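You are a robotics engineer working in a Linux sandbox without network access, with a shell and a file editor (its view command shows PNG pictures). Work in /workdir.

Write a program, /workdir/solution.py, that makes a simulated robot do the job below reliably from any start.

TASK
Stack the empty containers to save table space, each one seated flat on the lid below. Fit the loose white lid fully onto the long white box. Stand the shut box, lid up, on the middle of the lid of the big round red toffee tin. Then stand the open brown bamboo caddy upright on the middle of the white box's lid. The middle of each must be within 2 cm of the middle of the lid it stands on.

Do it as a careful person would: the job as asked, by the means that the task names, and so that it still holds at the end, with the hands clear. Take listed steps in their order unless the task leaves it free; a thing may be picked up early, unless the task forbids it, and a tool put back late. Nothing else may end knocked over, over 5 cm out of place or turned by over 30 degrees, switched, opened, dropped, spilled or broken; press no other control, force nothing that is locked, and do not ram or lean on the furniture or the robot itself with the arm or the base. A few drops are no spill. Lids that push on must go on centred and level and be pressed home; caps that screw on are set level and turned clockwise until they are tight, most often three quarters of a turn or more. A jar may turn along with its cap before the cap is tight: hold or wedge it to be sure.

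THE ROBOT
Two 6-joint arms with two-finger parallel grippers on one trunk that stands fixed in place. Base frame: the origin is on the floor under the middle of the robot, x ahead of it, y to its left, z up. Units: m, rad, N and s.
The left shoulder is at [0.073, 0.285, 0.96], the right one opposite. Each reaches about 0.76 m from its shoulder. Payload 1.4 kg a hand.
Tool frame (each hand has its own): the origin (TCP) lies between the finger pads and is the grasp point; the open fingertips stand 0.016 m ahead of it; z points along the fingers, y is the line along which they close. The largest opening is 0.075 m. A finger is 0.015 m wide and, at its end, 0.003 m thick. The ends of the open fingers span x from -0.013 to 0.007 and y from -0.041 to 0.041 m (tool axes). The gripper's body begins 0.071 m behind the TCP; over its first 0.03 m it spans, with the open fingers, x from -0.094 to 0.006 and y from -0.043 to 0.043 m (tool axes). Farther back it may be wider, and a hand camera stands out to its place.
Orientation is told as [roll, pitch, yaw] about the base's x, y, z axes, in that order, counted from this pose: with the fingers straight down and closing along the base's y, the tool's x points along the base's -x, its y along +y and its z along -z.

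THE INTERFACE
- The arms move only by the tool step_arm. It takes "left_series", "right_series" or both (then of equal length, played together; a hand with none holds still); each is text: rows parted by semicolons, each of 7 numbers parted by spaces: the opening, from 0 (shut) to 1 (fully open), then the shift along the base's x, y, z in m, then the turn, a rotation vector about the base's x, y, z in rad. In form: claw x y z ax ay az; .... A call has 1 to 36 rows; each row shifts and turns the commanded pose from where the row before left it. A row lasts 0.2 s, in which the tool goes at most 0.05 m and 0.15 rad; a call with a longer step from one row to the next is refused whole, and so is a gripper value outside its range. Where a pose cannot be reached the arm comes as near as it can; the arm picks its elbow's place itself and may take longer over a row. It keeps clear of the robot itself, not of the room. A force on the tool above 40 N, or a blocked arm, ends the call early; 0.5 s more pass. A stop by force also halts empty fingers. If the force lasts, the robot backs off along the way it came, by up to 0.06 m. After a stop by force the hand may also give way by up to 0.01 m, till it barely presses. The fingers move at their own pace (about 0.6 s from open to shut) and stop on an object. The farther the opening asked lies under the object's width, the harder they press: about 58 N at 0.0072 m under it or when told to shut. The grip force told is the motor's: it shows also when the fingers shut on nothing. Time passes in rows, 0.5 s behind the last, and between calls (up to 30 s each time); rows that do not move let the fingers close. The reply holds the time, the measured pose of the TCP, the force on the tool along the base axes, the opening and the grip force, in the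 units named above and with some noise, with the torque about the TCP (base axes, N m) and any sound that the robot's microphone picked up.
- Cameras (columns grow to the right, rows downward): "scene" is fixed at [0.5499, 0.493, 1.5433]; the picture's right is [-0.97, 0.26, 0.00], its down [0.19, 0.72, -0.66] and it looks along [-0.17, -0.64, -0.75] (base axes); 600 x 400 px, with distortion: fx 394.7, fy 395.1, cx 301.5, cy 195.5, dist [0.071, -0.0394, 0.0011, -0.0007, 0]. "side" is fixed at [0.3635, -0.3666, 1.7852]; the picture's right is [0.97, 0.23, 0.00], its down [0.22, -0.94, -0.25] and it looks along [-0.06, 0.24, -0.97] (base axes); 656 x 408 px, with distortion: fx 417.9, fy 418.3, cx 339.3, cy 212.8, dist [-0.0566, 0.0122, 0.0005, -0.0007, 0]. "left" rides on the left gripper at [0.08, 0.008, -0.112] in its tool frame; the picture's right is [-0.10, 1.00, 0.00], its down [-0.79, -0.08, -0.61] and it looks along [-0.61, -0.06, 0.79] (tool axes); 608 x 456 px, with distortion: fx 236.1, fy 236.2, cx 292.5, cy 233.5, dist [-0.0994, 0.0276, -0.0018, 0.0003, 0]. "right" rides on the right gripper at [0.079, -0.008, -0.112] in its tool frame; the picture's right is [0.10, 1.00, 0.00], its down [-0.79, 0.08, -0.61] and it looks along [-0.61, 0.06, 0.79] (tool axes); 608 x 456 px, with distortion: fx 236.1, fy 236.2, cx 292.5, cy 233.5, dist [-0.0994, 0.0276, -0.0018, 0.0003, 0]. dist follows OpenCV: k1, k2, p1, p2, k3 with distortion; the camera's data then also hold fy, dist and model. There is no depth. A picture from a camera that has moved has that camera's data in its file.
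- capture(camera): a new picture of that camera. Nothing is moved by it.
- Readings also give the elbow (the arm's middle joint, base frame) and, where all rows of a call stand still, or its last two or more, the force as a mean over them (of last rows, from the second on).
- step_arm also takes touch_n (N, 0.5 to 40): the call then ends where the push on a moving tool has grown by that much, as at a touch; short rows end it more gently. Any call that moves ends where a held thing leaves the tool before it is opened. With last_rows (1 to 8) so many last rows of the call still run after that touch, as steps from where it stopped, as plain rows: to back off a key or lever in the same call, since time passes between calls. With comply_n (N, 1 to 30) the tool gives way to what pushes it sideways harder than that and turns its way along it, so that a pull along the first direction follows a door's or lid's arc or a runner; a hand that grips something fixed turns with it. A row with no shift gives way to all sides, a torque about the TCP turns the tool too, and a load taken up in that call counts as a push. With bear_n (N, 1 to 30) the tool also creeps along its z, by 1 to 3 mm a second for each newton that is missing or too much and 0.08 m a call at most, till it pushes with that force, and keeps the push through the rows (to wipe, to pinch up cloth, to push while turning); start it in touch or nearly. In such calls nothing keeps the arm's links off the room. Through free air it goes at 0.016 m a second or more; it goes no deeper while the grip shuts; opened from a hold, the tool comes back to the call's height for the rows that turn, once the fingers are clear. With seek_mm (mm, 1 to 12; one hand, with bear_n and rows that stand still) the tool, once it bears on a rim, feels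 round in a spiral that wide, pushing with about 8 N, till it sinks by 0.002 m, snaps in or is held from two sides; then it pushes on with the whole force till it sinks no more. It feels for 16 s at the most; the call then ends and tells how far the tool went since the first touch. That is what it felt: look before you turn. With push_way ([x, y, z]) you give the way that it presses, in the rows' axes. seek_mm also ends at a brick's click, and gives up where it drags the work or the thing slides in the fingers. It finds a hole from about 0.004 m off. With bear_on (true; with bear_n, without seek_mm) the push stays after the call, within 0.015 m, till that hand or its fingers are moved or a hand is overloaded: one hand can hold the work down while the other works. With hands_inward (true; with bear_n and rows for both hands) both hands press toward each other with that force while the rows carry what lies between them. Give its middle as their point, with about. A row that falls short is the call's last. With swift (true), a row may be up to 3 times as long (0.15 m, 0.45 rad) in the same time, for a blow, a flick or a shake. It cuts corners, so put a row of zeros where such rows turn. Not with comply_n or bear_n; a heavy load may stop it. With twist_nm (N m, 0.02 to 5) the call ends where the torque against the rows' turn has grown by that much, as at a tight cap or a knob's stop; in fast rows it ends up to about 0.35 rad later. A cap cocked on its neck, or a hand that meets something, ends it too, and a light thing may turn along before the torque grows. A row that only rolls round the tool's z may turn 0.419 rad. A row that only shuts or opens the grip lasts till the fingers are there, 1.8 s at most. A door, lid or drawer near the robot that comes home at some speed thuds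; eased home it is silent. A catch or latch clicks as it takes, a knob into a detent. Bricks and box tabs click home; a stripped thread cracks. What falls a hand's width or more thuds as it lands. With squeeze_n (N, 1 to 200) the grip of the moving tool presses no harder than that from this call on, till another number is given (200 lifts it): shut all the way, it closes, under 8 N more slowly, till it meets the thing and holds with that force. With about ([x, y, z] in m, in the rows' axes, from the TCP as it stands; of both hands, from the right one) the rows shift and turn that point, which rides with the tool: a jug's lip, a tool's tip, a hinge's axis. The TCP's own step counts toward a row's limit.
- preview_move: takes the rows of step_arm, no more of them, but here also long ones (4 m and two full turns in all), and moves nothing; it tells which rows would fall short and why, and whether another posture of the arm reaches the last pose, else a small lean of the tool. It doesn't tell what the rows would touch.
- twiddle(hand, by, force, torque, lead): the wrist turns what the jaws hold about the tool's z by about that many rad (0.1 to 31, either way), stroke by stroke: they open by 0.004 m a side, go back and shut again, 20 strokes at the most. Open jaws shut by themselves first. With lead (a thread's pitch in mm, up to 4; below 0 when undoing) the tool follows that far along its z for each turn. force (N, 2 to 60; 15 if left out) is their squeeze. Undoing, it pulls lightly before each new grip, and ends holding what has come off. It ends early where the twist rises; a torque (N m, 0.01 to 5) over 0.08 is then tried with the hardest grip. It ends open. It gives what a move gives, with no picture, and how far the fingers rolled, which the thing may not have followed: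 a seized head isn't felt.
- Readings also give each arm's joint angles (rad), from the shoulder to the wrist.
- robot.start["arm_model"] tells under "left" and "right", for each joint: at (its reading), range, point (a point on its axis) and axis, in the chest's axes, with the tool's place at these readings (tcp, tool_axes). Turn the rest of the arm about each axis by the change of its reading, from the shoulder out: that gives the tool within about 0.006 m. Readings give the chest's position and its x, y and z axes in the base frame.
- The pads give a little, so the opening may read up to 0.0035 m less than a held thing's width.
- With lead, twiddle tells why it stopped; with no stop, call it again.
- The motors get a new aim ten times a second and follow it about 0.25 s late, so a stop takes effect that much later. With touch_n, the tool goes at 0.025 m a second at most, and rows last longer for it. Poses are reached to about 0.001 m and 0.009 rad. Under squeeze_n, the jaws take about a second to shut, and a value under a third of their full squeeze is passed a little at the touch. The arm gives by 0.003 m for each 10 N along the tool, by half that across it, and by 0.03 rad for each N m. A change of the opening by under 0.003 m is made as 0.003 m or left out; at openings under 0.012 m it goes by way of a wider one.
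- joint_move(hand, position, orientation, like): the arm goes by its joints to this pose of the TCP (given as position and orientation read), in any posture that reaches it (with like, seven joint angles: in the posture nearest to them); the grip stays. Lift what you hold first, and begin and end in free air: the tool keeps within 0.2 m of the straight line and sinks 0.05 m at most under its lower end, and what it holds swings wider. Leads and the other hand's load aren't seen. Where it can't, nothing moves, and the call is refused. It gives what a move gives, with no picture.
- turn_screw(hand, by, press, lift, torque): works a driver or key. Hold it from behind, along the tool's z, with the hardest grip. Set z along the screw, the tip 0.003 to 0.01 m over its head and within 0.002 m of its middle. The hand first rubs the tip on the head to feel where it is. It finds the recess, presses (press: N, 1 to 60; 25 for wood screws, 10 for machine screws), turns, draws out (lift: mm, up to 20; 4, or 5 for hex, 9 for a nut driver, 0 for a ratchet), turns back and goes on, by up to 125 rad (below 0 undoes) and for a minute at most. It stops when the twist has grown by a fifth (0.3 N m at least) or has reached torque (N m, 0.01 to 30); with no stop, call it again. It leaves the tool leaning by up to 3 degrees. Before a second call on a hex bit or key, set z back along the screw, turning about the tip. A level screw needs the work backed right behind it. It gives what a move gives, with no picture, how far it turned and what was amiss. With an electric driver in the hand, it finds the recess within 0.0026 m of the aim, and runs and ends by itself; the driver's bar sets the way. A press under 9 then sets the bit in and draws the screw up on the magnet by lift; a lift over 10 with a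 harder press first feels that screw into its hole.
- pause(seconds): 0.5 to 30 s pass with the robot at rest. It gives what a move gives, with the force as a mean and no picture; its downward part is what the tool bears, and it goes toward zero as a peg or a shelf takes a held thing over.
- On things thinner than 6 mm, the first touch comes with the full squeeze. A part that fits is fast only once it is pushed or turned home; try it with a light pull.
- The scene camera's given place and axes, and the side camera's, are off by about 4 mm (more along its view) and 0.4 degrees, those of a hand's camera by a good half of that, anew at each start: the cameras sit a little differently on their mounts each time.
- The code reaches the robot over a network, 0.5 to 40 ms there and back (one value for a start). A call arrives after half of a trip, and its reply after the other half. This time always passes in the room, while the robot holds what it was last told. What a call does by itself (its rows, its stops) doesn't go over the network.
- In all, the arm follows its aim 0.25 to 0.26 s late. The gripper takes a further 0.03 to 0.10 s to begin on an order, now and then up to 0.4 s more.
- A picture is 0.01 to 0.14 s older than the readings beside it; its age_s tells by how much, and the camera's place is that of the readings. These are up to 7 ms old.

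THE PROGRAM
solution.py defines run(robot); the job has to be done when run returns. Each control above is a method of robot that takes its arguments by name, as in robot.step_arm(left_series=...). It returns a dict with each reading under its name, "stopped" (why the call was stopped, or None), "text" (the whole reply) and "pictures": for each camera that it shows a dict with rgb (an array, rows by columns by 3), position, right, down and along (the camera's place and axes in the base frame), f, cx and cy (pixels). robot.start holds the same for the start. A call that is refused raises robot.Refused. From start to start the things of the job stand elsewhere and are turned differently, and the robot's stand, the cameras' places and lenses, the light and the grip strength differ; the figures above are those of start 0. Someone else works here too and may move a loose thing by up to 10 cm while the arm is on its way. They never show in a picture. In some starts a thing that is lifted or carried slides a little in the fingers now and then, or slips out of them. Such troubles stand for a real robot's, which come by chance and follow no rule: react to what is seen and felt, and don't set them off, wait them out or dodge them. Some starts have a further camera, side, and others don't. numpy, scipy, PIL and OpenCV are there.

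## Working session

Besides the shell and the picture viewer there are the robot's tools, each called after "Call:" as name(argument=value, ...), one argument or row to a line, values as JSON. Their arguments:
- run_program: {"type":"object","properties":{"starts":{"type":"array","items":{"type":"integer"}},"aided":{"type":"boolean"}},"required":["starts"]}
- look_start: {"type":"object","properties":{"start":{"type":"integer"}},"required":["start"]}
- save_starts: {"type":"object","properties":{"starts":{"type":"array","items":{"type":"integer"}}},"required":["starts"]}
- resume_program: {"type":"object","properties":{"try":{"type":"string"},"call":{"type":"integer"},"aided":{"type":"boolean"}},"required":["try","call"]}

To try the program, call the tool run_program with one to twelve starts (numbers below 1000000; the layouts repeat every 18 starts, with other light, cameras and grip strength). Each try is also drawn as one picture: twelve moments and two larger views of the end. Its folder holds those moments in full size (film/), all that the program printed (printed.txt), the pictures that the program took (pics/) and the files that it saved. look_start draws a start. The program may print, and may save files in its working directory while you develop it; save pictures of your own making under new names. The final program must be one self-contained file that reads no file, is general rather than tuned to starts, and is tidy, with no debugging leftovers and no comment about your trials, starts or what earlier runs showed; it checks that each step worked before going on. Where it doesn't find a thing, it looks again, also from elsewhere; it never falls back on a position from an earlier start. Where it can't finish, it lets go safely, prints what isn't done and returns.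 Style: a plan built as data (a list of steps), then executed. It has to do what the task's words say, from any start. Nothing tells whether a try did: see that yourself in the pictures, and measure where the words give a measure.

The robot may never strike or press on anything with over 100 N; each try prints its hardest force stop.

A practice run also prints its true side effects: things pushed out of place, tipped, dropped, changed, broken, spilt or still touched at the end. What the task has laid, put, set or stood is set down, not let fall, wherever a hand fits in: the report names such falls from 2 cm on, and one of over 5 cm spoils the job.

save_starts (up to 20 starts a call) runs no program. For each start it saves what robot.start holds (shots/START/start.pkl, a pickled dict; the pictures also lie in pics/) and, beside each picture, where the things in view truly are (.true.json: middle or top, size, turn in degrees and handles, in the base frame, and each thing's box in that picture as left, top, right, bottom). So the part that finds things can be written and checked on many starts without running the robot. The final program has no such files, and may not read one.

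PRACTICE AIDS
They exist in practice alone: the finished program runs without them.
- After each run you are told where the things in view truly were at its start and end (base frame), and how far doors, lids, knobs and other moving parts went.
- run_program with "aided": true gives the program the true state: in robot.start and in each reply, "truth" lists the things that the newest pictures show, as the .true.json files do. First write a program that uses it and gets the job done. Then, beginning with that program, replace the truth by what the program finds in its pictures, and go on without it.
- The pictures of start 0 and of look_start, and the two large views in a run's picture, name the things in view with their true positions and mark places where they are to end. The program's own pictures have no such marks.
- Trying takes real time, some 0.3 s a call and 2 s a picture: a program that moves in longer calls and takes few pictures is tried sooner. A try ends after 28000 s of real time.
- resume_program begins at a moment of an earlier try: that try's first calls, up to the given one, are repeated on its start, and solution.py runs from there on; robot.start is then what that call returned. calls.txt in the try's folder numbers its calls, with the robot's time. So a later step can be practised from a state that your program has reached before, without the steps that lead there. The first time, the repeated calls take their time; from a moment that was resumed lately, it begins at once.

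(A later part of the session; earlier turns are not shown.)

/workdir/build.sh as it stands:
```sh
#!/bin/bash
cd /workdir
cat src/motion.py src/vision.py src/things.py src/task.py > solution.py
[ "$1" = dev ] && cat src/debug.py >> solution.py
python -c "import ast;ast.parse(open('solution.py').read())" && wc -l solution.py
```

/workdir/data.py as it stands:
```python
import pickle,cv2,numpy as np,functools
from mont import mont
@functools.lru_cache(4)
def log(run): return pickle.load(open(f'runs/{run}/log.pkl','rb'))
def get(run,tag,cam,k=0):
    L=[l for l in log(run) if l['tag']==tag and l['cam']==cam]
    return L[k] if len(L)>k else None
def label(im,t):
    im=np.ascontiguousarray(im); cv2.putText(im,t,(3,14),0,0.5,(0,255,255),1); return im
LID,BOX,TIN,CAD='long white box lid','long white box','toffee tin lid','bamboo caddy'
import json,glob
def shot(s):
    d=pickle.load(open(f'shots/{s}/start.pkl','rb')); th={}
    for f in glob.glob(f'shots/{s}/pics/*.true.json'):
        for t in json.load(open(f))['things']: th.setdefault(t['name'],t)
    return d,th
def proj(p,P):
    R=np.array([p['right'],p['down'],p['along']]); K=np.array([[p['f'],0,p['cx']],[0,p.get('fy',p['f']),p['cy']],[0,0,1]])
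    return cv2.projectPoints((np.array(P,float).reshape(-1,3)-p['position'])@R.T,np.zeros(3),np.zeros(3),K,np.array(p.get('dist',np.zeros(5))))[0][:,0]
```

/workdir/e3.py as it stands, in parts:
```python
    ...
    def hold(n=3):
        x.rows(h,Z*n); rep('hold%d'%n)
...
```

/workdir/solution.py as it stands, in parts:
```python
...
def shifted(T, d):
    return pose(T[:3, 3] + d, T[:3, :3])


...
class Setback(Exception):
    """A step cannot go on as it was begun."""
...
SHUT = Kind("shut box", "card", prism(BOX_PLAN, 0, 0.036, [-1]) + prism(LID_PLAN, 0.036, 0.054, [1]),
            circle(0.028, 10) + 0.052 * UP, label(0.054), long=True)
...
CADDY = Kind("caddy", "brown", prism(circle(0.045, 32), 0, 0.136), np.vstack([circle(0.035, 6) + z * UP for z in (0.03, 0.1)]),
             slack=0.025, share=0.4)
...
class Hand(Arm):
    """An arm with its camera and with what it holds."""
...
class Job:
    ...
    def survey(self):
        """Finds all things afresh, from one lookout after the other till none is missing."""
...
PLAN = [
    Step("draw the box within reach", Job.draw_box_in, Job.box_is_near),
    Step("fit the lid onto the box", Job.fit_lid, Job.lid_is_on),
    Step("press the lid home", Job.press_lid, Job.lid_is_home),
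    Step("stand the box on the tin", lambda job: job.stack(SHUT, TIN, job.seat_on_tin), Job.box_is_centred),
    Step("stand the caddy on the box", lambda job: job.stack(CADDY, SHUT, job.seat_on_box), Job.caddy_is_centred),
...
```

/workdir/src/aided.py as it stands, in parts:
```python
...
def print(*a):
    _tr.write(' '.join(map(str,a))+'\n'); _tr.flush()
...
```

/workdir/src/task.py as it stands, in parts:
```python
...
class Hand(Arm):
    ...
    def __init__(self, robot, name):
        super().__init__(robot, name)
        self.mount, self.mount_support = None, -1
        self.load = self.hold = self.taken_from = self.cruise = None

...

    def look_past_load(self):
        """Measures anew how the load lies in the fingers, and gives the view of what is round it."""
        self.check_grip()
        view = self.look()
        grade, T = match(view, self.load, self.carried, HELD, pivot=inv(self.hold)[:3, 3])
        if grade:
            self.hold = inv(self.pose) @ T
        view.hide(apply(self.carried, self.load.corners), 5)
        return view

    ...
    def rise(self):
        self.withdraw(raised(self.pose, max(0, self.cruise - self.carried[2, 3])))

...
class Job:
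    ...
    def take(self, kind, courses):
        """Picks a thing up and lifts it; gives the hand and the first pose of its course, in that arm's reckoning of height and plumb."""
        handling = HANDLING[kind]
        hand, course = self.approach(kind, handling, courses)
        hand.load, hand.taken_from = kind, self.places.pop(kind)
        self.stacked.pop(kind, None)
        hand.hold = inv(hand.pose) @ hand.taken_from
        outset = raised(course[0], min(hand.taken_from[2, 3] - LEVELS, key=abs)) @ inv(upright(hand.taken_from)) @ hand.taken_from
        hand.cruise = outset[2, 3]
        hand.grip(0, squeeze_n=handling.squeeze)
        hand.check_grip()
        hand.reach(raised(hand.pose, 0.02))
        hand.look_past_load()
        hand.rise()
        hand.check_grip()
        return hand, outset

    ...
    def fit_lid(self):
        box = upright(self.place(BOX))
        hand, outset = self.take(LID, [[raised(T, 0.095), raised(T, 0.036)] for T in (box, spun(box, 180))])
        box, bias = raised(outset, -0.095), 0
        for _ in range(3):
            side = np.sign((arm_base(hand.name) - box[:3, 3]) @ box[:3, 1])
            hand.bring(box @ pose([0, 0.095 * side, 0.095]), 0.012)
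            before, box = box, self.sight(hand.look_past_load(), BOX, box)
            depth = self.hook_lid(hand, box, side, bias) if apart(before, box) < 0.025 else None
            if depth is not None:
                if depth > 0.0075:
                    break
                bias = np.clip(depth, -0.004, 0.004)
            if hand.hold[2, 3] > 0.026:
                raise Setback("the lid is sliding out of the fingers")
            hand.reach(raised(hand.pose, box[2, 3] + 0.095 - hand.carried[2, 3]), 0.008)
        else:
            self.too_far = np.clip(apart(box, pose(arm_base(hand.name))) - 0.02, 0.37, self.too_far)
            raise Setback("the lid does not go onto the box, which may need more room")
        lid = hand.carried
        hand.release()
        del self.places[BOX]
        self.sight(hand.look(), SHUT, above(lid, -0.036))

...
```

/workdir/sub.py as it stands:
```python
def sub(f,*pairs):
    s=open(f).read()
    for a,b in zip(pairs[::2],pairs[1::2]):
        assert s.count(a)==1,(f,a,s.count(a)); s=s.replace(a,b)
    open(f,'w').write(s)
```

```bash
cd /workdir && python - <<'E'
from sub import sub
sub('src/task.py',
"self.load = self.hold = self.taken_from = self.cruise = None","self.load = self.hold = self.first_hold = self.taken_from = self.cruise = None",
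'''    def look_past_load(self):''','''    def check_slide(self):
        if (self.pose @ self.first_hold - self.carried)[2, 3] > 0.008:
            raise Setback("the %s is sliding out of the fingers" % self.load.name)

    def look_past_load(self):''',
"        hand.hold = inv(hand.pose) @ hand.taken_from\n","        hand.hold = hand.first_hold = inv(hand.pose) @ hand.taken_from\n",
"        hand.look_past_load()\n        hand.rise()\n","        hand.look_past_load()\n        hand.check_slide()\n        hand.rise()\n",
'''            if hand.hold[2, 3] > 0.026:
                raise Setback("the lid is sliding out of the fingers")
''','''            hand.check_slide()
''')
E
./build.sh && cp solution.py solution_v1.py && python -m pyflakes solution.py 2>/dev/null; grep -n "truth\|open(" solution.py
```

```text
1022 solution.py
```

Call:
run_program(
  starts=[100,101,102,103,104,105,106,107,108,109],
)

```text
start 100: the program ran to its end; ended at 187 s after 156 calls; force stops 0; side effects: none; picture: runs/040_start100/film.png
truly, at the start (base frame, m): long white box middle [0.503, -0.251, 0.776], turned -90.0 degrees; toffee tin lid middle [0.55, 0.0, 0.82], turned -90.0 degrees; bamboo caddy middle [0.387, 0.165, 0.818], turned -12.0 degrees; long white box lid middle [0.37, -0.18, 0.759], turned -90.0 degrees; toffee tin middle [0.55, 0.0, 0.788], turned -90.0 degrees; postal scale tare button middle [0.594, -0.435, 0.769], slid to -0.0 (shut 0.0, open 0.002); postal scale middle [0.68, -0.38, 0.759], turned -90.0 degrees; pen middle [0.615, -0.525, 0.755], turned -30.0 degrees
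truly, at the end (base frame, m): long white box middle [0.55, 0.0, 0.855], turned -150.0 degrees; toffee tin lid middle [0.55, 0.0, 0.82], turned -90.0 degrees; bamboo caddy middle [0.542, -0.008, 0.951], turned -35.0 degrees; long white box lid middle [0.55, 0.0, 0.874], turned -150.0 degrees; postal scale tare button middle [0.594, -0.435, 0.769], slid to -0.0 (shut 0.0, open 0.002)
truly, parts that move: postal scale tare button slides from 0 (shut) to 2 (open) mm: -0 at the start, -0 to -0 on the way, -0 at the end; small chain bell clapper turns from -26 (shut) to 26 (open) degrees: 0 at the start, 0 to 0 on the way, 0 at the end; small chain bell turns from 0 (shut) to 360 (open) degrees: -0.2 at the start, -0.2 to -0.2 on the way, -0.2 at the end; tiny chain bell turns from 0 (shut) to 360 (open) degrees: 0 at the start, 0 to 0 on the way, 0 at the end; medium chain bell clapper turns from -25 (shut) to 25 (open) degrees: 0 at the start, 0 to 0 on the way, 0 at the end; medium chain bell turns from 0 (shut) to 360 (open) degrees: -1.3 at the start, -1.3 to -1.3 on the way, -1.3 at the end; large chain bell turns from 0 (shut) to 360 (open) degrees: 0.3 at the start, 0.3 to 0.3 on the way, 0.3 at the end; tiny string bell turns from 0 (shut) to 360 (open) degrees: 0.1 at the start, 0.1 to 0.1 on the way, 0.1 at the end
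done

start 101: the program ran to its end; ended at 208 s after 163 calls; force stops 0; side effects: none; picture: runs/040_start101/film.png
truly, at the start (base frame, m): long white box middle [0.507, -0.162, 0.776], turned -90.0 degrees; toffee tin lid middle [0.55, 0.05, 0.82], turned -90.0 degrees; bamboo caddy middle [0.387, 0.233, 0.818], turned -61.0 degrees; long white box lid middle [0.37, -0.13, 0.759], turned -90.0 degrees; toffee tin middle [0.55, 0.05, 0.788], turned -90.0 degrees; postal scale tare button middle [0.594, -0.385, 0.769], slid to -0.0 (shut 0.0, open 0.002); postal scale middle [0.68, -0.33, 0.759], turned -90.0 degrees; pen middle [0.615, -0.475, 0.755], turned -30.0 degrees
truly, at the end (base frame, m): long white box middle [0.551, 0.048, 0.855], turned -143.0 degrees; toffee tin lid middle [0.55, 0.05, 0.82], turned -90.0 degrees; bamboo caddy middle [0.552, 0.048, 0.952], turned -78.0 degrees; long white box lid middle [0.551, 0.049, 0.875], turned -143.0 degrees; postal scale tare button middle [0.594, -0.385, 0.769], slid to -0.0 (shut 0.0, open 0.002); toffee tin middle [0.55, 0.05, 0.788], turned -90.0 degrees; pen middle [0.615, -0.475, 0.755], turned -30.0 degrees
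truly, parts that move: postal scale tare button slides from 0 (shut) to 2 (open) mm: -0 at the start, -0 to -0 on the way, -0 at the end; small chain bell clapper turns from -26 (shut) to 26 (open) degrees: 0 at the start, 0 to 0 on the way, 0 at the end; tiny chain bell turns from 0 (shut) to 360 (open) degrees: 0 at the start, 0 to 0 on the way, 0 at the end; small chain bell turns from 0 (shut) to 360 (open) degrees: -0.2 at the start, -0.2 to -0.2 on the way, -0.2 at the end; medium chain bell turns from 0 (shut) to 360 (open) degrees: -1.3 at the start, -1.3 to -1.3 on the way, -1.3 at the end; large chain bell turns from 0 (shut) to 360 (open) degrees: 0.3 at the start, 0.3 to 0.3 on the way, 0.3 at the end; medium chain bell clapper turns from -25 (shut) to 25 (open) degrees: 0 at the start, 0 to 0 on the way, 0 at the end; tiny string bell turns from 0 (shut) to 360 (open) degrees: 0.1 at the start, 0.1 to 0.1 on the way, 0.1 at the end
done

start 102: the program ran to its end; ended at 192 s after 157 calls; force stops 0; side effects: none; picture: runs/040_start102/film.png
truly, at the start (base frame, m): long white box middle [0.415, -0.264, 0.776], turned -90.0 degrees; toffee tin lid middle [0.5, 0.0, 0.82], turned -90.0 degrees; bamboo caddy middle [0.442, 0.254, 0.818], turned -159.0 degrees; long white box lid middle [0.32, -0.18, 0.759], turned -90.0 degrees; toffee tin middle [0.5, 0.0, 0.788], turned -90.0 degrees; postal scale tare button middle [0.544, -0.435, 0.769], slid to -0.0 (shut 0.0, open 0.002); postal scale middle [0.63, -0.38, 0.759], turned -90.0 degrees; pen middle [0.565, -0.525, 0.755], turned -30.0 degrees
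truly, at the end (base frame, m): long white box middle [0.503, -0.001, 0.855], turned -144.0 degrees; toffee tin lid middle [0.5, 0.0, 0.82], turned -90.0 degrees; bamboo caddy middle [0.502, 0.0, 0.951], turned 175.0 degrees; long white box lid middle [0.503, -0.001, 0.874], turned -143.0 degrees; postal scale tare button middle [0.544, -0.435, 0.769], slid to -0.0 (shut 0.0, open 0.002); postal scale middle [0.63, -0.38, 0.759], turned -90.0 degrees; pen middle [0.565, -0.525, 0.755], turned -30.0 degrees; toffee tin middle [0.5, 0.0, 0.788], turned -90.0 degrees; brass turtle middle [0.633, 0.411, 0.757], turned -50.0 degrees
truly, parts that move: postal scale tare button slides from 0 (shut) to 2 (open) mm: -0 at the start, -0 to -0 on the way, -0 at the end; small chain bell clapper turns from -26 (shut) to 26 (open) degrees: 0 at the start, 0 to 0 on the way, 0 at the end; tiny chain bell turns from 0 (shut) to 360 (open) degrees: 0 at the start, 0 to 0 on the way, 0 at the end; small chain bell turns from 0 (shut) to 360 (open) degrees: -0.2 at the start, -0.2 to -0.2 on the way, -0.2 at the end; medium chain bell clapper turns from -25 (shut) to 25 (open) degrees: 0 at the start, 0 to 0 on the way, 0 at the end; medium chain bell turns from 0 (shut) to 360 (open) degrees: -1.3 at the start, -1.3 to -1.3 on the way, -1.3 at the end; tiny string bell turns from 0 (shut) to 360 (open) degrees: 0.1 at the start, 0.1 to 0.1 on the way, 0.1 at the end; tiny string bell clapper turns from -26 (shut) to 26 (open) degrees: 0.1 at the start, 0.1 to 0.1 on the way, 0.1 at the end
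done

start 103: the program ran to its end; ended at 188 s after 140 calls; force stops 0; side effects: none; picture: runs/040_start103/film.png
truly, at the start (base frame, m): long white box middle [0.51, -0.233, 0.776], turned -90.0 degrees; toffee tin lid middle [0.55, -0.05, 0.82], turned -90.0 degrees; bamboo caddy middle [0.334, 0.088, 0.818], turned -99.0 degrees; long white box lid middle [0.37, -0.23, 0.759], turned -90.0 degrees; toffee tin middle [0.55, -0.05, 0.788], turned -90.0 degrees; postal scale tare button middle [0.594, -0.485, 0.769], slid to -0.0 (shut 0.0, open 0.002)
truly, at the end (base frame, m): long white box middle [0.551, -0.05, 0.855], turned -155.0 degrees; toffee tin lid middle [0.55, -0.05, 0.82], turned -90.0 degrees; bamboo caddy middle [0.552, -0.052, 0.951], turned -122.0 degrees; long white box lid middle [0.551, -0.05, 0.874], turned -154.0 degrees; postal scale tare button middle [0.594, -0.485, 0.769], slid to -0.0 (shut 0.0, open 0.002); toffee tin middle [0.55, -0.05, 0.788], turned -90.0 degrees
truly, parts that move: postal scale tare button slides from 0 (shut) to 2 (open) mm: -0 at the start, -0 to -0 on the way, -0 at the end; tiny chain bell turns from 0 (shut) to 360 (open) degrees: 0 at the start, 0 to 0 on the way, 0 at the end; small chain bell turns from 0 (shut) to 360 (open) degrees: -0.2 at the start, -0.2 to -0.2 on the way, -0.2 at the end; medium chain bell turns from 0 (shut) to 360 (open) degrees: -1.3 at the start, -1.3 to -1.3 on the way, -1.3 at the end; large chain bell turns from 0 (shut) to 360 (open) degrees: 0.3 at the start, 0.3 to 0.3 on the way, 0.3 at the end; small chain bell clapper turns from -26 (shut) to 26 (open) degrees: 0 at the start, 0 to 0 on the way, 0 at the end; medium chain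 bell clapper turns from -25 (shut) to 25 (open) degrees: 0 at the start, 0 to 0 on the way, 0 at the end; tiny string bell turns from 0 (shut) to 360 (open) degrees: 0.1 at the start, 0.1 to 0.1 on the way, 0.1 at the end
done

start 104: the program ran to its end; ended at 246 s after 180 calls; force stops 0; side effects: none; picture: runs/040_start104/film.png
truly, at the start (base frame, m): long white box middle [0.537, -0.357, 0.776], turned -90.0 degrees; toffee tin lid middle [0.6, 0.0, 0.82], turned -90.0 degrees; bamboo caddy middle [0.556, 0.181, 0.818], turned -141.0 degrees; long white box lid middle [0.42, -0.18, 0.759], turned -90.0 degrees; toffee tin middle [0.6, 0.0, 0.788], turned -90.0 degrees
truly, at the end (base frame, m): long white box middle [0.605, -0.003, 0.855], turned 29.0 degrees; toffee tin lid middle [0.6, 0.0, 0.82], turned -90.0 degrees; bamboo caddy middle [0.607, -0.003, 0.951], turned -149.0 degrees; long white box lid middle [0.605, -0.003, 0.874], turned 29.0 degrees; postal scale tare button middle [0.644, -0.435, 0.769], slid to -0.0 (shut 0.0, open 0.002)
truly, parts that move: postal scale tare button slides from 0 (shut) to 2 (open) mm: -0 at the start, -0 to -0 on the way, -0 at the end; small chain bell turns from 0 (shut) to 360 (open) degrees: -0.2 at the start, -0.2 to -0.2 on the way, -0.2 at the end; small chain bell clapper turns from -26 (shut) to 26 (open) degrees: 0 at the start, 0 to 0 on the way, 0 at the end; tiny chain bell turns from 0 (shut) to 360 (open) degrees: 0 at the start, 0 to 0 on the way, 0 at the end; tiny string bell turns from 0 (shut) to 360 (open) degrees: 0.1 at the start, 0.1 to 0.1 on the way, 0.1 at the end; medium chain bell turns from 0 (shut) to 360 (open) degrees: -1.3 at the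 start, -1.3 to -1.3 on the way, -1.3 at the end; large chain bell turns from 0 (shut) to 360 (open) degrees: 0.3 at the start, 0.3 to 0.3 on the way, 0.3 at the end; medium chain bell clapper turns from -25 (shut) to 25 (open) degrees: 0 at the start, 0 to 0 on the way, 0 at the end
press the lid home: the right hand is held up
done

start 105: the program ran to its end; ended at 235 s after 172 calls; force stops 0; side effects: none; picture: runs/040_start105/film.png
truly, at the start (base frame, m): long white box middle [0.519, -0.214, 0.776], turned -90.0 degrees; toffee tin lid middle [0.55, 0.0, 0.82], turned -90.0 degrees; bamboo caddy middle [0.424, 0.198, 0.818], turned 122.0 degrees; long white box lid middle [0.37, -0.18, 0.759], turned -90.0 degrees; toffee tin middle [0.55, 0.0, 0.788], turned -90.0 degrees; postal scale tare button middle [0.594, -0.435, 0.769], slid to -0.0 (shut 0.0, open 0.002)
truly, at the end (base frame, m): long white box middle [0.547, 0.001, 0.855], turned -150.0 degrees; toffee tin lid middle [0.55, 0.0, 0.82], turned -90.0 degrees; bamboo caddy middle [0.545, 0.002, 0.951], turned 112.0 degrees; long white box lid middle [0.547, 0.001, 0.874], turned -150.0 degrees; postal scale tare button middle [0.594, -0.435, 0.769], slid to -0.0 (shut 0.0, open 0.002)
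truly, parts that move: postal scale tare button slides from 0 (shut) to 2 (open) mm: -0 at the start, -0 to -0 on the way, -0 at the end; small chain bell clapper turns from -26 (shut) to 26 (open) degrees: 0 at the start, 0 to 0 on the way, 0 at the end; tiny chain bell turns from 0 (shut) to 360 (open) degrees: 0 at the start, 0 to 0 on the way, 0 at the end; small chain bell turns from 0 (shut) to 360 (open) degrees: -0.2 at the start, -0.2 to -0.2 on the way, -0.2 at the end; medium chain bell clapper turns from -25 (shut) to 25 (open) degrees: 0 at the start, 0 to 0 on the way, 0 at the end; medium chain bell turns from 0 (shut) to 360 (open) degrees: -1.3 at the start, -1.3 to -1.3 on the way, -1.3 at the end; large chain bell turns from 0 (shut) to 360 (open) degrees: 0.3 at the start, 0.3 to 0.3 on the way, 0.3 at the end; tiny string bell turns from 0 (shut) to 360 (open) degrees: 0.1 at the start, 0.1 to 0.1 on the way, 0.1 at the end
done

start 106: the program ran to its end; ended at 207 s after 161 calls; force stops 0; side effects: none; picture: runs/040_start106/film.png
truly, at the start (base frame, m): long white box middle [0.49, -0.283, 0.776], turned -90.0 degrees; toffee tin lid middle [0.55, 0.05, 0.82], turned -90.0 degrees; bamboo caddy middle [0.488, 0.331, 0.818], turned 13.0 degrees; long white box lid middle [0.37, -0.13, 0.759], turned -90.0 degrees; toffee tin middle [0.55, 0.05, 0.788], turned -90.0 degrees; postal scale tare button middle [0.594, -0.385, 0.769], slid to -0.0 (shut 0.0, open 0.002); pen middle [0.615, -0.475, 0.755], turned -30.0 degrees
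truly, at the end (base frame, m): long white box middle [0.552, 0.051, 0.855], turned -143.0 degrees; toffee tin lid middle [0.55, 0.05, 0.82], turned -90.0 degrees; bamboo caddy middle [0.553, 0.05, 0.952], turned -3.0 degrees; long white box lid middle [0.551, 0.051, 0.875], turned -143.0 degrees; postal scale tare button middle [0.594, -0.385, 0.769], slid to -0.0 (shut 0.0, open 0.002); toffee tin middle [0.55, 0.05, 0.788], turned -90.0 degrees; pen middle [0.615, -0.475, 0.755], turned -30.0 degrees
truly, parts that move: postal scale tare button slides from 0 (shut) to 2 (open) mm: -0 at the start, -0 to -0 on the way, -0 at the end; small chain bell clapper turns from -26 (shut) to 26 (open) degrees: 0 at the start, 0 to 0 on the way, 0 at the end; tiny chain bell turns from 0 (shut) to 360 (open) degrees: 0 at the start, 0 to 0 on the way, 0 at the end; small chain bell turns from 0 (shut) to 360 (open) degrees: -0.2 at the start, -0.2 to -0.2 on the way, -0.2 at the end; medium chain bell clapper turns from -25 (shut) to 25 (open) degrees: 0 at the start, 0 to 0 on the way, 0 at the end; medium chain bell turns from 0 (shut) to 360 (open) degrees: -1.3 at the start, -1.3 to -1.3 on the way, -1.3 at the end; tiny string bell turns from 0 (shut) to 360 (open) degrees: 0.1 at the start, 0.1 to 0.1 on the way, 0.1 at the end; mini cow bell clip jaw turns from 0 (shut) to 32 (open) degrees: -0 at the start, -0 to -0 on the way, -0 at the end
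done

start 107: the program ran to its end; ended at 203 s after 149 calls; force stops 0; side effects: none; picture: runs/040_start107/film.png
truly, at the start (base frame, m): long white box middle [0.526, -0.383, 0.776], turned -90.0 degrees; toffee tin lid middle [0.55, -0.05, 0.82], turned -90.0 degrees; bamboo caddy middle [0.544, 0.176, 0.818], turned 156.0 degrees; long white box lid middle [0.37, -0.23, 0.759], turned -90.0 degrees; toffee tin middle [0.55, -0.05, 0.788], turned -90.0 degrees
truly, at the end (base frame, m): long white box middle [0.551, -0.051, 0.855], turned 30.0 degrees; toffee tin lid middle [0.55, -0.05, 0.82], turned -90.0 degrees; bamboo caddy middle [0.551, -0.052, 0.952], turned 141.0 degrees; long white box lid middle [0.551, -0.051, 0.875], turned 30.0 degrees; postal scale tare button middle [0.594, -0.485, 0.769], slid to -0.0 (shut 0.0, open 0.002); toffee tin middle [0.55, -0.05, 0.788], turned -90.0 degrees
truly, parts that move: postal scale tare button slides from 0 (shut) to 2 (open) mm: -0 at the start, -0 to -0 on the way, -0 at the end; small chain bell clapper turns from -26 (shut) to 26 (open) degrees: 0 at the start, 0 to 0 on the way, 0 at the end; tiny chain bell turns from 0 (shut) to 360 (open) degrees: 0 at the start, 0 to 0 on the way, 0 at the end; small chain bell turns from 0 (shut) to 360 (open) degrees: -0.2 at the start, -0.2 to -0.2 on the way, -0.2 at the end; medium chain bell clapper turns from -25 (shut) to 25 (open) degrees: 0 at the start, 0 to 0 on the way, 0 at the end; medium chain bell turns from 0 (shut) to 360 (open) degrees: -1.3 at the start, -1.3 to -1.3 on the way, -1.3 at the end; large chain bell turns from 0 (shut) to 360 (open) degrees: 0.3 at the start, 0.3 to 0.3 on the way, 0.3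 at the end; tiny string bell turns from 0 (shut) to 360 (open) degrees: 0.1 at the start, 0.1 to 0.1 on the way, 0.1 at the end
done

start 108: the program ran to its end; ended at 225 s after 176 calls; force stops 0; side effects: none; picture: runs/040_start108/film.png
truly, at the start (base frame, m): long white box middle [0.456, -0.383, 0.776], turned -90.0 degrees; toffee tin lid middle [0.5, -0.05, 0.82], turned -90.0 degrees; bamboo caddy middle [0.456, 0.225, 0.818], turned 141.0 degrees; long white box lid middle [0.32, -0.23, 0.759], turned -90.0 degrees; toffee tin middle [0.5, -0.05, 0.788], turned -90.0 degrees; postal scale tare button middle [0.544, -0.485, 0.769], slid to -0.0 (shut 0.0, open 0.002); postal scale middle [0.63, -0.43, 0.759], turned -90.0 degrees; pen middle [0.565, -0.575, 0.755], turned -30.0 degrees
truly, at the end (base frame, m): long white box middle [0.501, -0.053, 0.855], turned 32.0 degrees; toffee tin lid middle [0.5, -0.05, 0.82], turned -90.0 degrees; bamboo caddy middle [0.501, -0.055, 0.951], turned 115.0 degrees; long white box lid middle [0.501, -0.053, 0.874], turned 32.0 degrees; postal scale tare button middle [0.544, -0.485, 0.769], slid to -0.0 (shut 0.0, open 0.002); toffee tin middle [0.5, -0.05, 0.788], turned -90.0 degrees; brass turtle middle [0.633, 0.361, 0.757], turned -50.0 degrees; postal scale middle [0.63, -0.43, 0.759], turned -90.0 degrees
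truly, parts that move: postal scale tare button slides from 0 (shut) to 2 (open) mm: -0 at the start, -0 to -0 on the way, -0 at the end; small chain bell clapper turns from -26 (shut) to 26 (open) degrees: 0 at the start, 0 to 0 on the way, 0 at the end; small chain bell turns from 0 (shut) to 360 (open) degrees: -0.2 at the start, -0.2 to -0.2 on the way, -0.2 at the end; tiny chain bell turns from 0 (shut) to 360 (open) degrees: 0 at the start, 0 to 0 on the way, 0 at the end; medium chain bell clapper turns from -25 (shut) to 25 (open) degrees: 0 at the start, 0 to 0 on the way, 0 at the end; medium chain bell turns from 0 (shut) to 360 (open) degrees: -1.3 at the start, -1.3 to -1.3 on the way, -1.3 at the end; tiny string bell turns from 0 (shut) to 360 (open) degrees: 0.1 at the start, 0.1 to 0.1 on the way, 0.1 at the end; mini cow bell clip jaw turns from 0 (shut) to 32 (open) degrees: -0 at the start, -0 to -0 on the way, -0 at the end
done

start 109: the program ran to its end; ended at 200 s after 159 calls; force stops 0; side effects: none; picture: runs/040_start109/film.png
truly, at the start (base frame, m): long white box middle [0.503, -0.249, 0.776], turned -90.0 degrees; toffee tin lid middle [0.55, 0.0, 0.82], turned -90.0 degrees; bamboo caddy middle [0.512, 0.248, 0.818], turned 90.0 degrees; long white box lid middle [0.37, -0.18, 0.759], turned -90.0 degrees; toffee tin middle [0.55, 0.0, 0.788], turned -90.0 degrees; postal scale tare button middle [0.594, -0.435, 0.769], slid to -0.0 (shut 0.0, open 0.002); postal scale middle [0.68, -0.38, 0.759], turned -90.0 degrees; pen middle [0.615, -0.525, 0.755], turned -30.0 degrees
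truly, at the end (base frame, m): long white box middle [0.554, -0.006, 0.855], turned -149.0 degrees; toffee tin lid middle [0.55, 0.0, 0.82], turned -90.0 degrees; bamboo caddy middle [0.557, -0.003, 0.951], turned 66.0 degrees; long white box lid middle [0.554, -0.006, 0.874], turned -149.0 degrees; postal scale tare button middle [0.594, -0.435, 0.769], slid to -0.0 (shut 0.0, open 0.002)
truly, parts that move: postal scale tare button slides from 0 (shut) to 2 (open) mm: -0 at the start, -0 to -0 on the way, -0 at the end; small chain bell clapper turns from -26 (shut) to 26 (open) degrees: 0 at the start, 0 to 0 on the way, 0 at the end; small chain bell turns from 0 (shut) to 360 (open) degrees: -0.2 at the start, -0.2 to -0.2 on the way, -0.2 at the end; tiny chain bell turns from 0 (shut) to 360 (open) degrees: 0 at the start, 0 to 0 on the way, 0 at the end; medium chain bell clapper turns from -25 (shut) to 25 (open) degrees: 0 at the start, 0 to 0 on the way, 0 at the end; medium chain bell turns from 0 (shut) to 360 (open) degrees: -1.3 at the start, -1.3 to -1.3 on the way, -1.3 at the end; large chain bell turns from 0 (shut) to 360 (open) degrees: 0.3 at the start, 0.3 to 0.3 on the way, 0.3 at the end; tiny string bell turns from 0 (shut) to 360 (open) degrees: 0.1 at the start, 0.1 to 0.1 on the way, 0.1 at the end
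done
```

View /workdir/runs/040_start100/film.png

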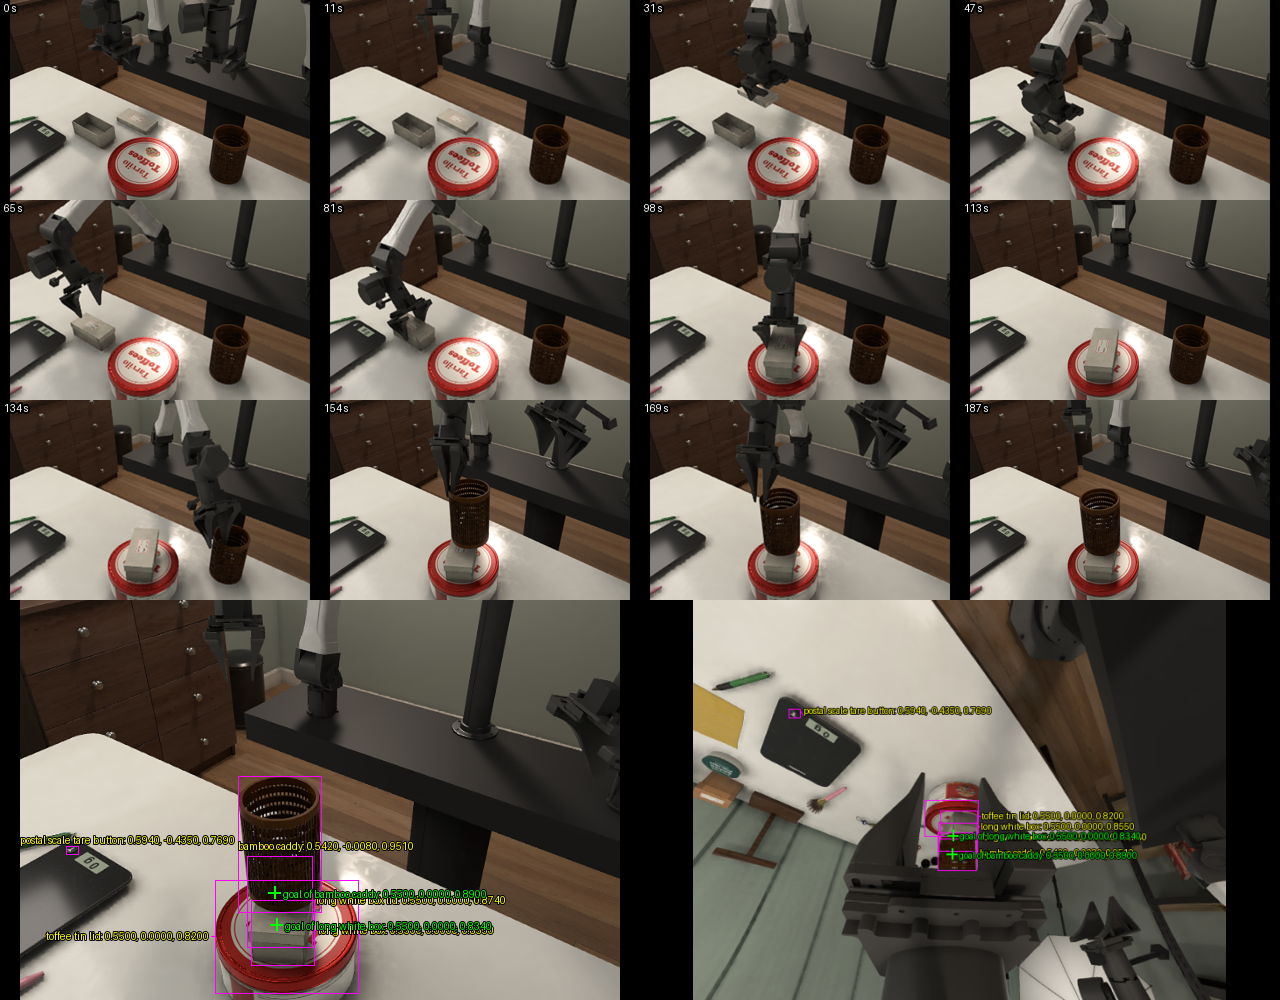

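```bash
cd /workdir && ls runs/040_start100 runs/040_start100/film; ls runs/040_start100/pics | tail -4; grep -n -i "snap" runs/040_start10*/calls.txt | cut -c1-160 | head -12
```

```text
runs/040_start100:
calls.txt
film
film.png
pics
printed.txt
solution.py

runs/040_start100/film:
00_0s.png
01_11s.png
02_31s.png
03_47s.png
04_65s.png
05_81s.png
06_98s.png
07_113s.png
08_134s.png
09_154s.png
10_169s.png
11_187s.png
180_side.json
180_side.png
181_left.json
181_left.png
```

```bash
cd /workdir && cat s22.py; echo ----; cat s23.py; echo ----; cat lib.py | head -30; echo ---; cat vv.py; ls runs | awk -F_ '{print $1}' | uniq -c | tail -16; cat exp_cad.py
```

```text
from lib import *
import pickle,sys
ims=[]
for run in sys.argv[1:]:
    L=pickle.load(open(f'runs/{run}/views.pkl','rb'))
    ids=[i for i,l in enumerate(L) if l['cam']=='side']
    if ids:
        l=L[ids[-1]]; im=cv2.imdecode(l['png'],1); t=l['truth'].get('bamboo caddy'); print(run,ids[-1],t and {k:t[k] for k in t if k not in('box',)})
        ims.append(caption(im.copy(),run))
sheet(ims,2)
----
from lib import *
import pickle,sys
ims=[]
for run in sys.argv[1:]:
    L=pickle.load(open(f'runs/{run}/views.pkl','rb'))
    n=0
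    for i,l in enumerate(L):
        t=l['truth'].get('bamboo caddy')
        if not t or t['tilt']<45: continue
        n+=1
        if n>16 or (n>4 and l['cam']!='left'): continue
        _,p,v=vget(run,i); c=np.array(t['centre']); q=v.project(c); r=int(0.11*v.focal[0]/norm(c-v.eye))
        im=np.pad(p['rgb'][:,:,::-1],((300,300),(300,300),(0,0))); x,y=np.int32(q)+300
        if not(0<q[0]<600 and 0<q[1]<440): continue
        im=cv2.resize(im[y-r:y+r,x-r:x+r],(260,260),interpolation=cv2.INTER_CUBIC)
        ims.append(caption(np.uint8(255*(im/255.)**0.6),f"{run[:3]}{run[-2:]}#{i} {l['cam']}"))
sheet(ims,6)
----
from data import *
from data import label as caption, LID as NL, BOX as NB, TIN as NT, CAD as NC
from scipy.ndimage import map_coordinates, correlate1d
import time,itertools
from itertools import islice
for _f in ('motion','vision','things'): exec(open(f'src/{_f}.py').read())
np.set_printoptions(precision=1,suppress=True,linewidth=200)
def draw(im,view,marks,T,col=(0,255,0),z=1,o=(0,0)):
    if len(marks)==1 and marks[0][0].points[:,2].max()>.29: return im
    for e,c in marks:
        ch=e.outline(apply(np.linalg.inv(T),view.eye)); q=view.project(apply(T,e.points[ch])); s=view.sees(q)
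        for p,k in zip(q,s): cv2.circle(im,tuple(np.int32(((p-o+0.5)*z-0.5)*16)),16,col if k else (255,0,255),-1,cv2.LINE_AA,4)
    return im
def tpose(th,kind):
    if kind is TIN: return pose(np.r_[th[NT]['centre'][:2],.75],np.eye(3))
    t=th[{LID:NL,BOX:NB,SHUT:NB,CADDY:NC}[kind]]
    return pose(np.array(t['centre'])-{LID:.009,BOX:.026,SHUT:.026,CADDY:.068}[kind]*UP,turn('z',t['yaw']))
@functools.lru_cache(50)
def mount(run,cam):
    best=None
    for l in log(run):
        if l['cam']==cam and l['gap'][cam]>0.07 and l['tag'] in('survey','lid50','boxed','end'):
            v=View(l['pic']); T=l['tool'][cam]; F,q=fit(v,[(finger_edges(l['gap'][cam]),'dark')],T,[.002]*3+[.004]*3,0.005)
            if best is None or q[0][1]>best[0]: best=(q[0][1],np.linalg.inv(F)@v.frame)
    return best[1]
def view(run,l):
    c=l['cam']; v=View(l['pic'],RIDING if c in SIDE else FIXED)
    if c in SIDE: v.frame=l['tool'][c]@mount(run,c); hide_gripper(v,l['tool'][c],l['gap'][c])
    return v
RUNS=['009_start1','012_start2','012_start3','012_start4','012_start5','012_start6','012_start7']
---
# vv.py RUN cols size ids...   id[:k][m]  (k = fit index -> crop; m = colour map)
from lib import *
import sys
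run,cols,size=sys.argv[1],int(sys.argv[2]),int(sys.argv[3]); ims=[]
for a in sys.argv[4:]:
    if '/' in a: run,a=a.split('/')
    m=a.endswith('m'); a=a.rstrip('m'); i,*k=map(int,a.split(':'))
    if k:
        L,p,v=vget(run,i,k[0]); f=L['fits'][k[0]]; kind=KINDS[f['kind']]
        ims.append(crop(p,v,kind,f['T'],size,f"{run[-4:]}#{i} {f['kind']} {f['grade']:.2f}",kind.colour if m else None))
    else:
        L,p,v=vget(run,i); im=np.ascontiguousarray(p['rgb'][:,:,::-1]) if not m else np.uint8(255*np.dstack([v.maps['card'],v.maps['brown'],v.maps['red']]).clip(0,1))
        for j,f in enumerate(L['fits']):
            if f['grade'] or f['what']!='survey': v.clear=np.unpackbits(f['clear'])[:v.clear.size].reshape(v.clear.shape); draw(im,v,KINDS[f['kind']].marks,f['T'],(0,255,0) if f['grade'] else (0,0,255))
        c=np.zeros((size,size*4//3,3),np.uint8); s=min(size/im.shape[0],c.shape[1]/im.shape[1]); im=cv2.resize(im,None,fx=s,fy=s,interpolation=cv2.INTER_AREA)[:size,:c.shape[1]]; c[:im.shape[0],:im.shape[1]]=im
        ims.append(caption(c,f"{run[-4:]}#{i} {L['cam']}"))
w=max(i.shape[1] for i in ims); sheet([np.pad(i,((0,0),(0,w-i.shape[1]),(0,0))) for i in ims],cols)
     10 025
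      1 026
     10 027
     12 028
      1 029
      1 030
      1 031
      1 032
      3 033
      4 034
      3 035
      5 036
      6 037
     12 038
     12 039
     10 040

def _run(robot):
    job=Job(robot); job.survey()
    out=open('grid.txt','w')
    home=facing('left',pose([0.48,0.3,0.75]))
    for lean in [42]+[50]*30:
        HANDLING[CADDY]=Handling([rim_pinch(lean,s) for s in (1,-1)],0.04,0.04,SQ,(0.001,0.02))
        job.tried.clear(); res=[]
        try:
            P=job.place(CADDY)
            hand,hover=job.take(CADDY,[[raised(home,0.168 if lean==50 else 0.04)]]); res.append(hand.gap)
            hand.bring(shifted(hover,[0,-0.08,0]),0.012,0.01); hand.bring(hover,0.012,0.01); res.append(hand.gap)
            hand.look_past_load(); res.append(_ST['truth']['bamboo caddy']['tilt'])
            P=pose(np.r_[home[:2,3],hand.taken_from[2,3]],hover[:3,:3])
            hand.bring(raised(P,0.02),0.02); hand.lower(0.045); hand.release(); job.places[CADDY]=P
        except Setback as e:
            res.append('DROP' if 'left the tool' in str(e) else str(e)[:20]); res.append('h %.3f'%(hand.carried[2,3]-0.75)); job.let_go(); job.survey()
            t=_ST['truth']['bamboo caddy']; res+= [t['tilt'],t['centre'],'call',_ST['n']]
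            if t['tilt']>20: job.places.pop(CADDY,0)
        print(*res,file=out); out.flush()
        if CADDY not in job.places or 'out of' in str(res): break
```

```bash
cd /workdir && python s22.py 027_start34 028_start52 030_start52 036_start50 036_start52 037_start52 037_start51 037_start50 037_start5 037_start35
```

```text
027_start34 112 {'name': 'bamboo caddy', 'centre': [0.647, 0.252, 0.795], 'size': [0.092, 0.092, 0.136], 'yaw': -140.0, 'tilt': 90, 'foot_top_z': [0.733, 0.857]}
028_start52 55 {'name': 'bamboo caddy', 'centre': [0.526, 0.209, 0.828], 'size': [0.092, 0.092, 0.136], 'yaw': 10.0, 'tilt': 51, 'foot_top_z': [0.743, 0.913]}
036_start50 107 {'name': 'bamboo caddy', 'centre': [0.617, 0.264, 0.796], 'size': [0.092, 0.092, 0.136], 'yaw': -103.0, 'tilt': 90, 'foot_top_z': [0.737, 0.855]}
036_start52 134 {'name': 'bamboo caddy', 'centre': [0.379, 0.298, 0.796], 'size': [0.092, 0.092, 0.136], 'yaw': -89.0, 'tilt': 90, 'foot_top_z': [0.731, 0.861]}
037_start52 128 {'name': 'bamboo caddy', 'centre': [0.348, 0.345, 0.795], 'size': [0.092, 0.092, 0.136], 'yaw': 70.0, 'tilt': 91, 'foot_top_z': [0.74, 0.851]}
037_start51 83 {'name': 'bamboo caddy', 'centre': [0.433, 0.587, 0.796], 'size': [0.092, 0.092, 0.136], 'yaw': -21.0, 'tilt': 90, 'foot_top_z': [0.731, 0.861]}
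037_start50 125 {'name': 'bamboo caddy', 'centre': [0.52, 0.433, 0.796], 'size': [0.092, 0.092, 0.136], 'yaw': 166.0, 'tilt': 90, 'foot_top_z': [0.736, 0.856]}
037_start5 62 {'name': 'bamboo caddy', 'centre': [0.383, 0.312, 0.796], 'size': [0.092, 0.092, 0.136], 'yaw': -97.0, 'tilt': 90, 'foot_top_z': [0.736, 0.856]}
037_start35 88 {'name': 'bamboo caddy', 'centre': [0.604, 0.467, 0.797], 'size': [0.092, 0.092, 0.136], 'yaw': -37.0, 'tilt': 90, 'foot_top_z': [0.741, 0.852]}
```

View /workdir/view/a.png

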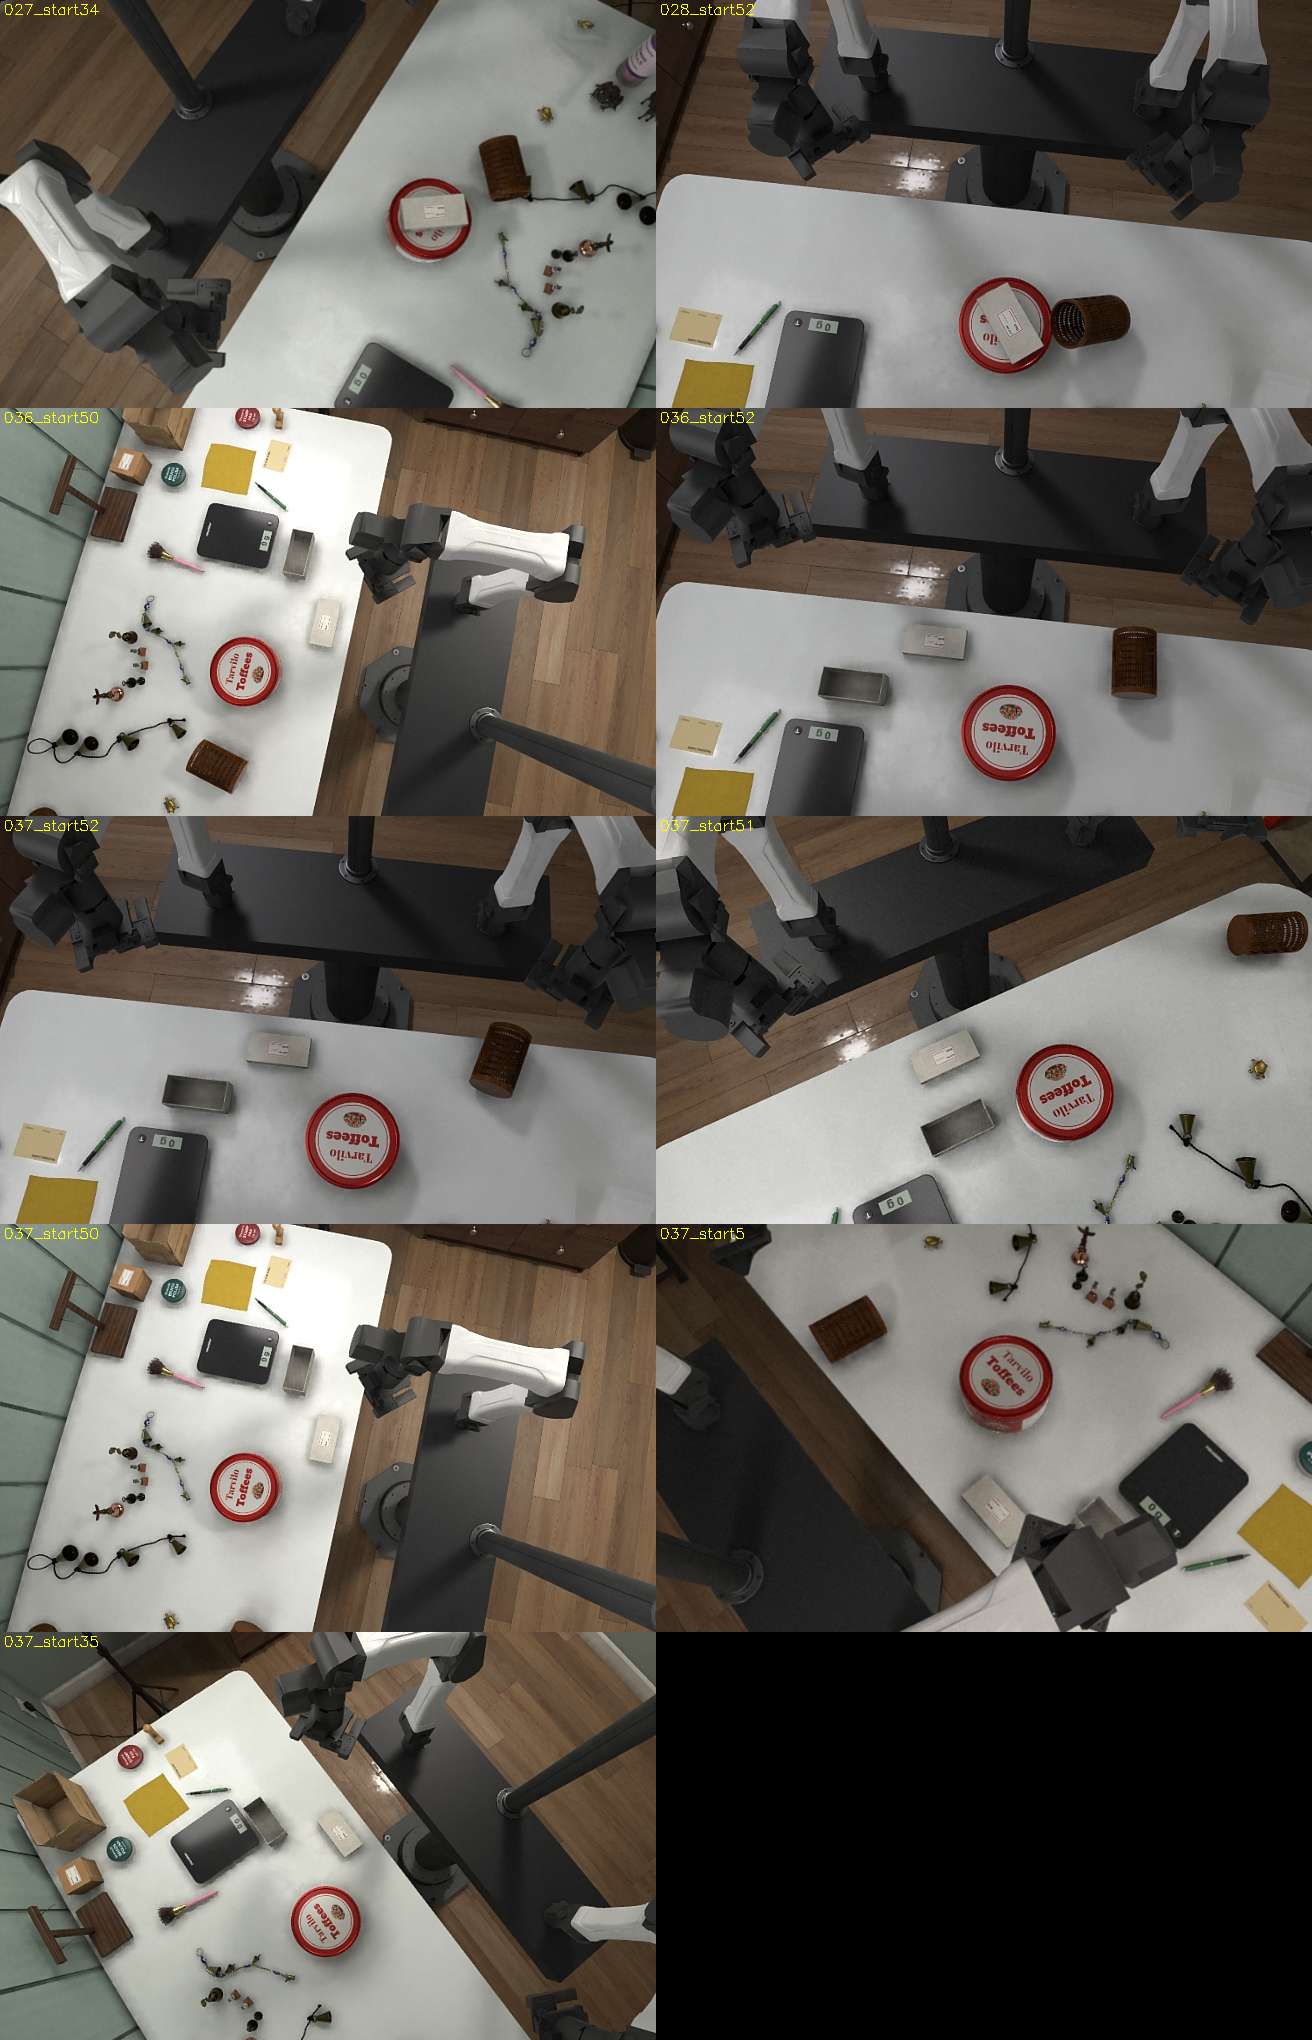

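```bash
cd /workdir && cat > exp_off.py <<'E'

_sot,_sob,_rel0=Job.seat_on_tin,Job.seat_on_box,Hand.release
_OFF={SHUT:[0.012,-0.018,0],CADDY:[0.017,-0.009,0]}
def _release(s):
    k=s.load; _rel0(s); _OFF.pop(k,None)
Hand.release=_release
Job.seat_on_tin=lambda s,h,v: shifted(_sot(s,h,v),np.array(_OFF.get(SHUT,[0,0,0])))
def _seat_box(s,h,v):
    d=s.stacked[SHUT][:3,0]*np.sign(s.stacked[SHUT][0,0])*(-0.022 if CADDY in _OFF else 0)
    return shifted(_sob(s,h,v),d)
Job.seat_on_box=_seat_box
_ji=Job.__init__
def _jinit(s,r): _ji(s,r); _ST['job']=s
Job.__init__=_jinit
_run0=_run
def _run(robot):
    _run0(robot); j=_ST['job']; j.survey(); print('after survey',[st.check(j) for st in PLAN])
E
./build.sh dev && cat exp_off.py >> solution.py
```

```text
1094 solution.py
```

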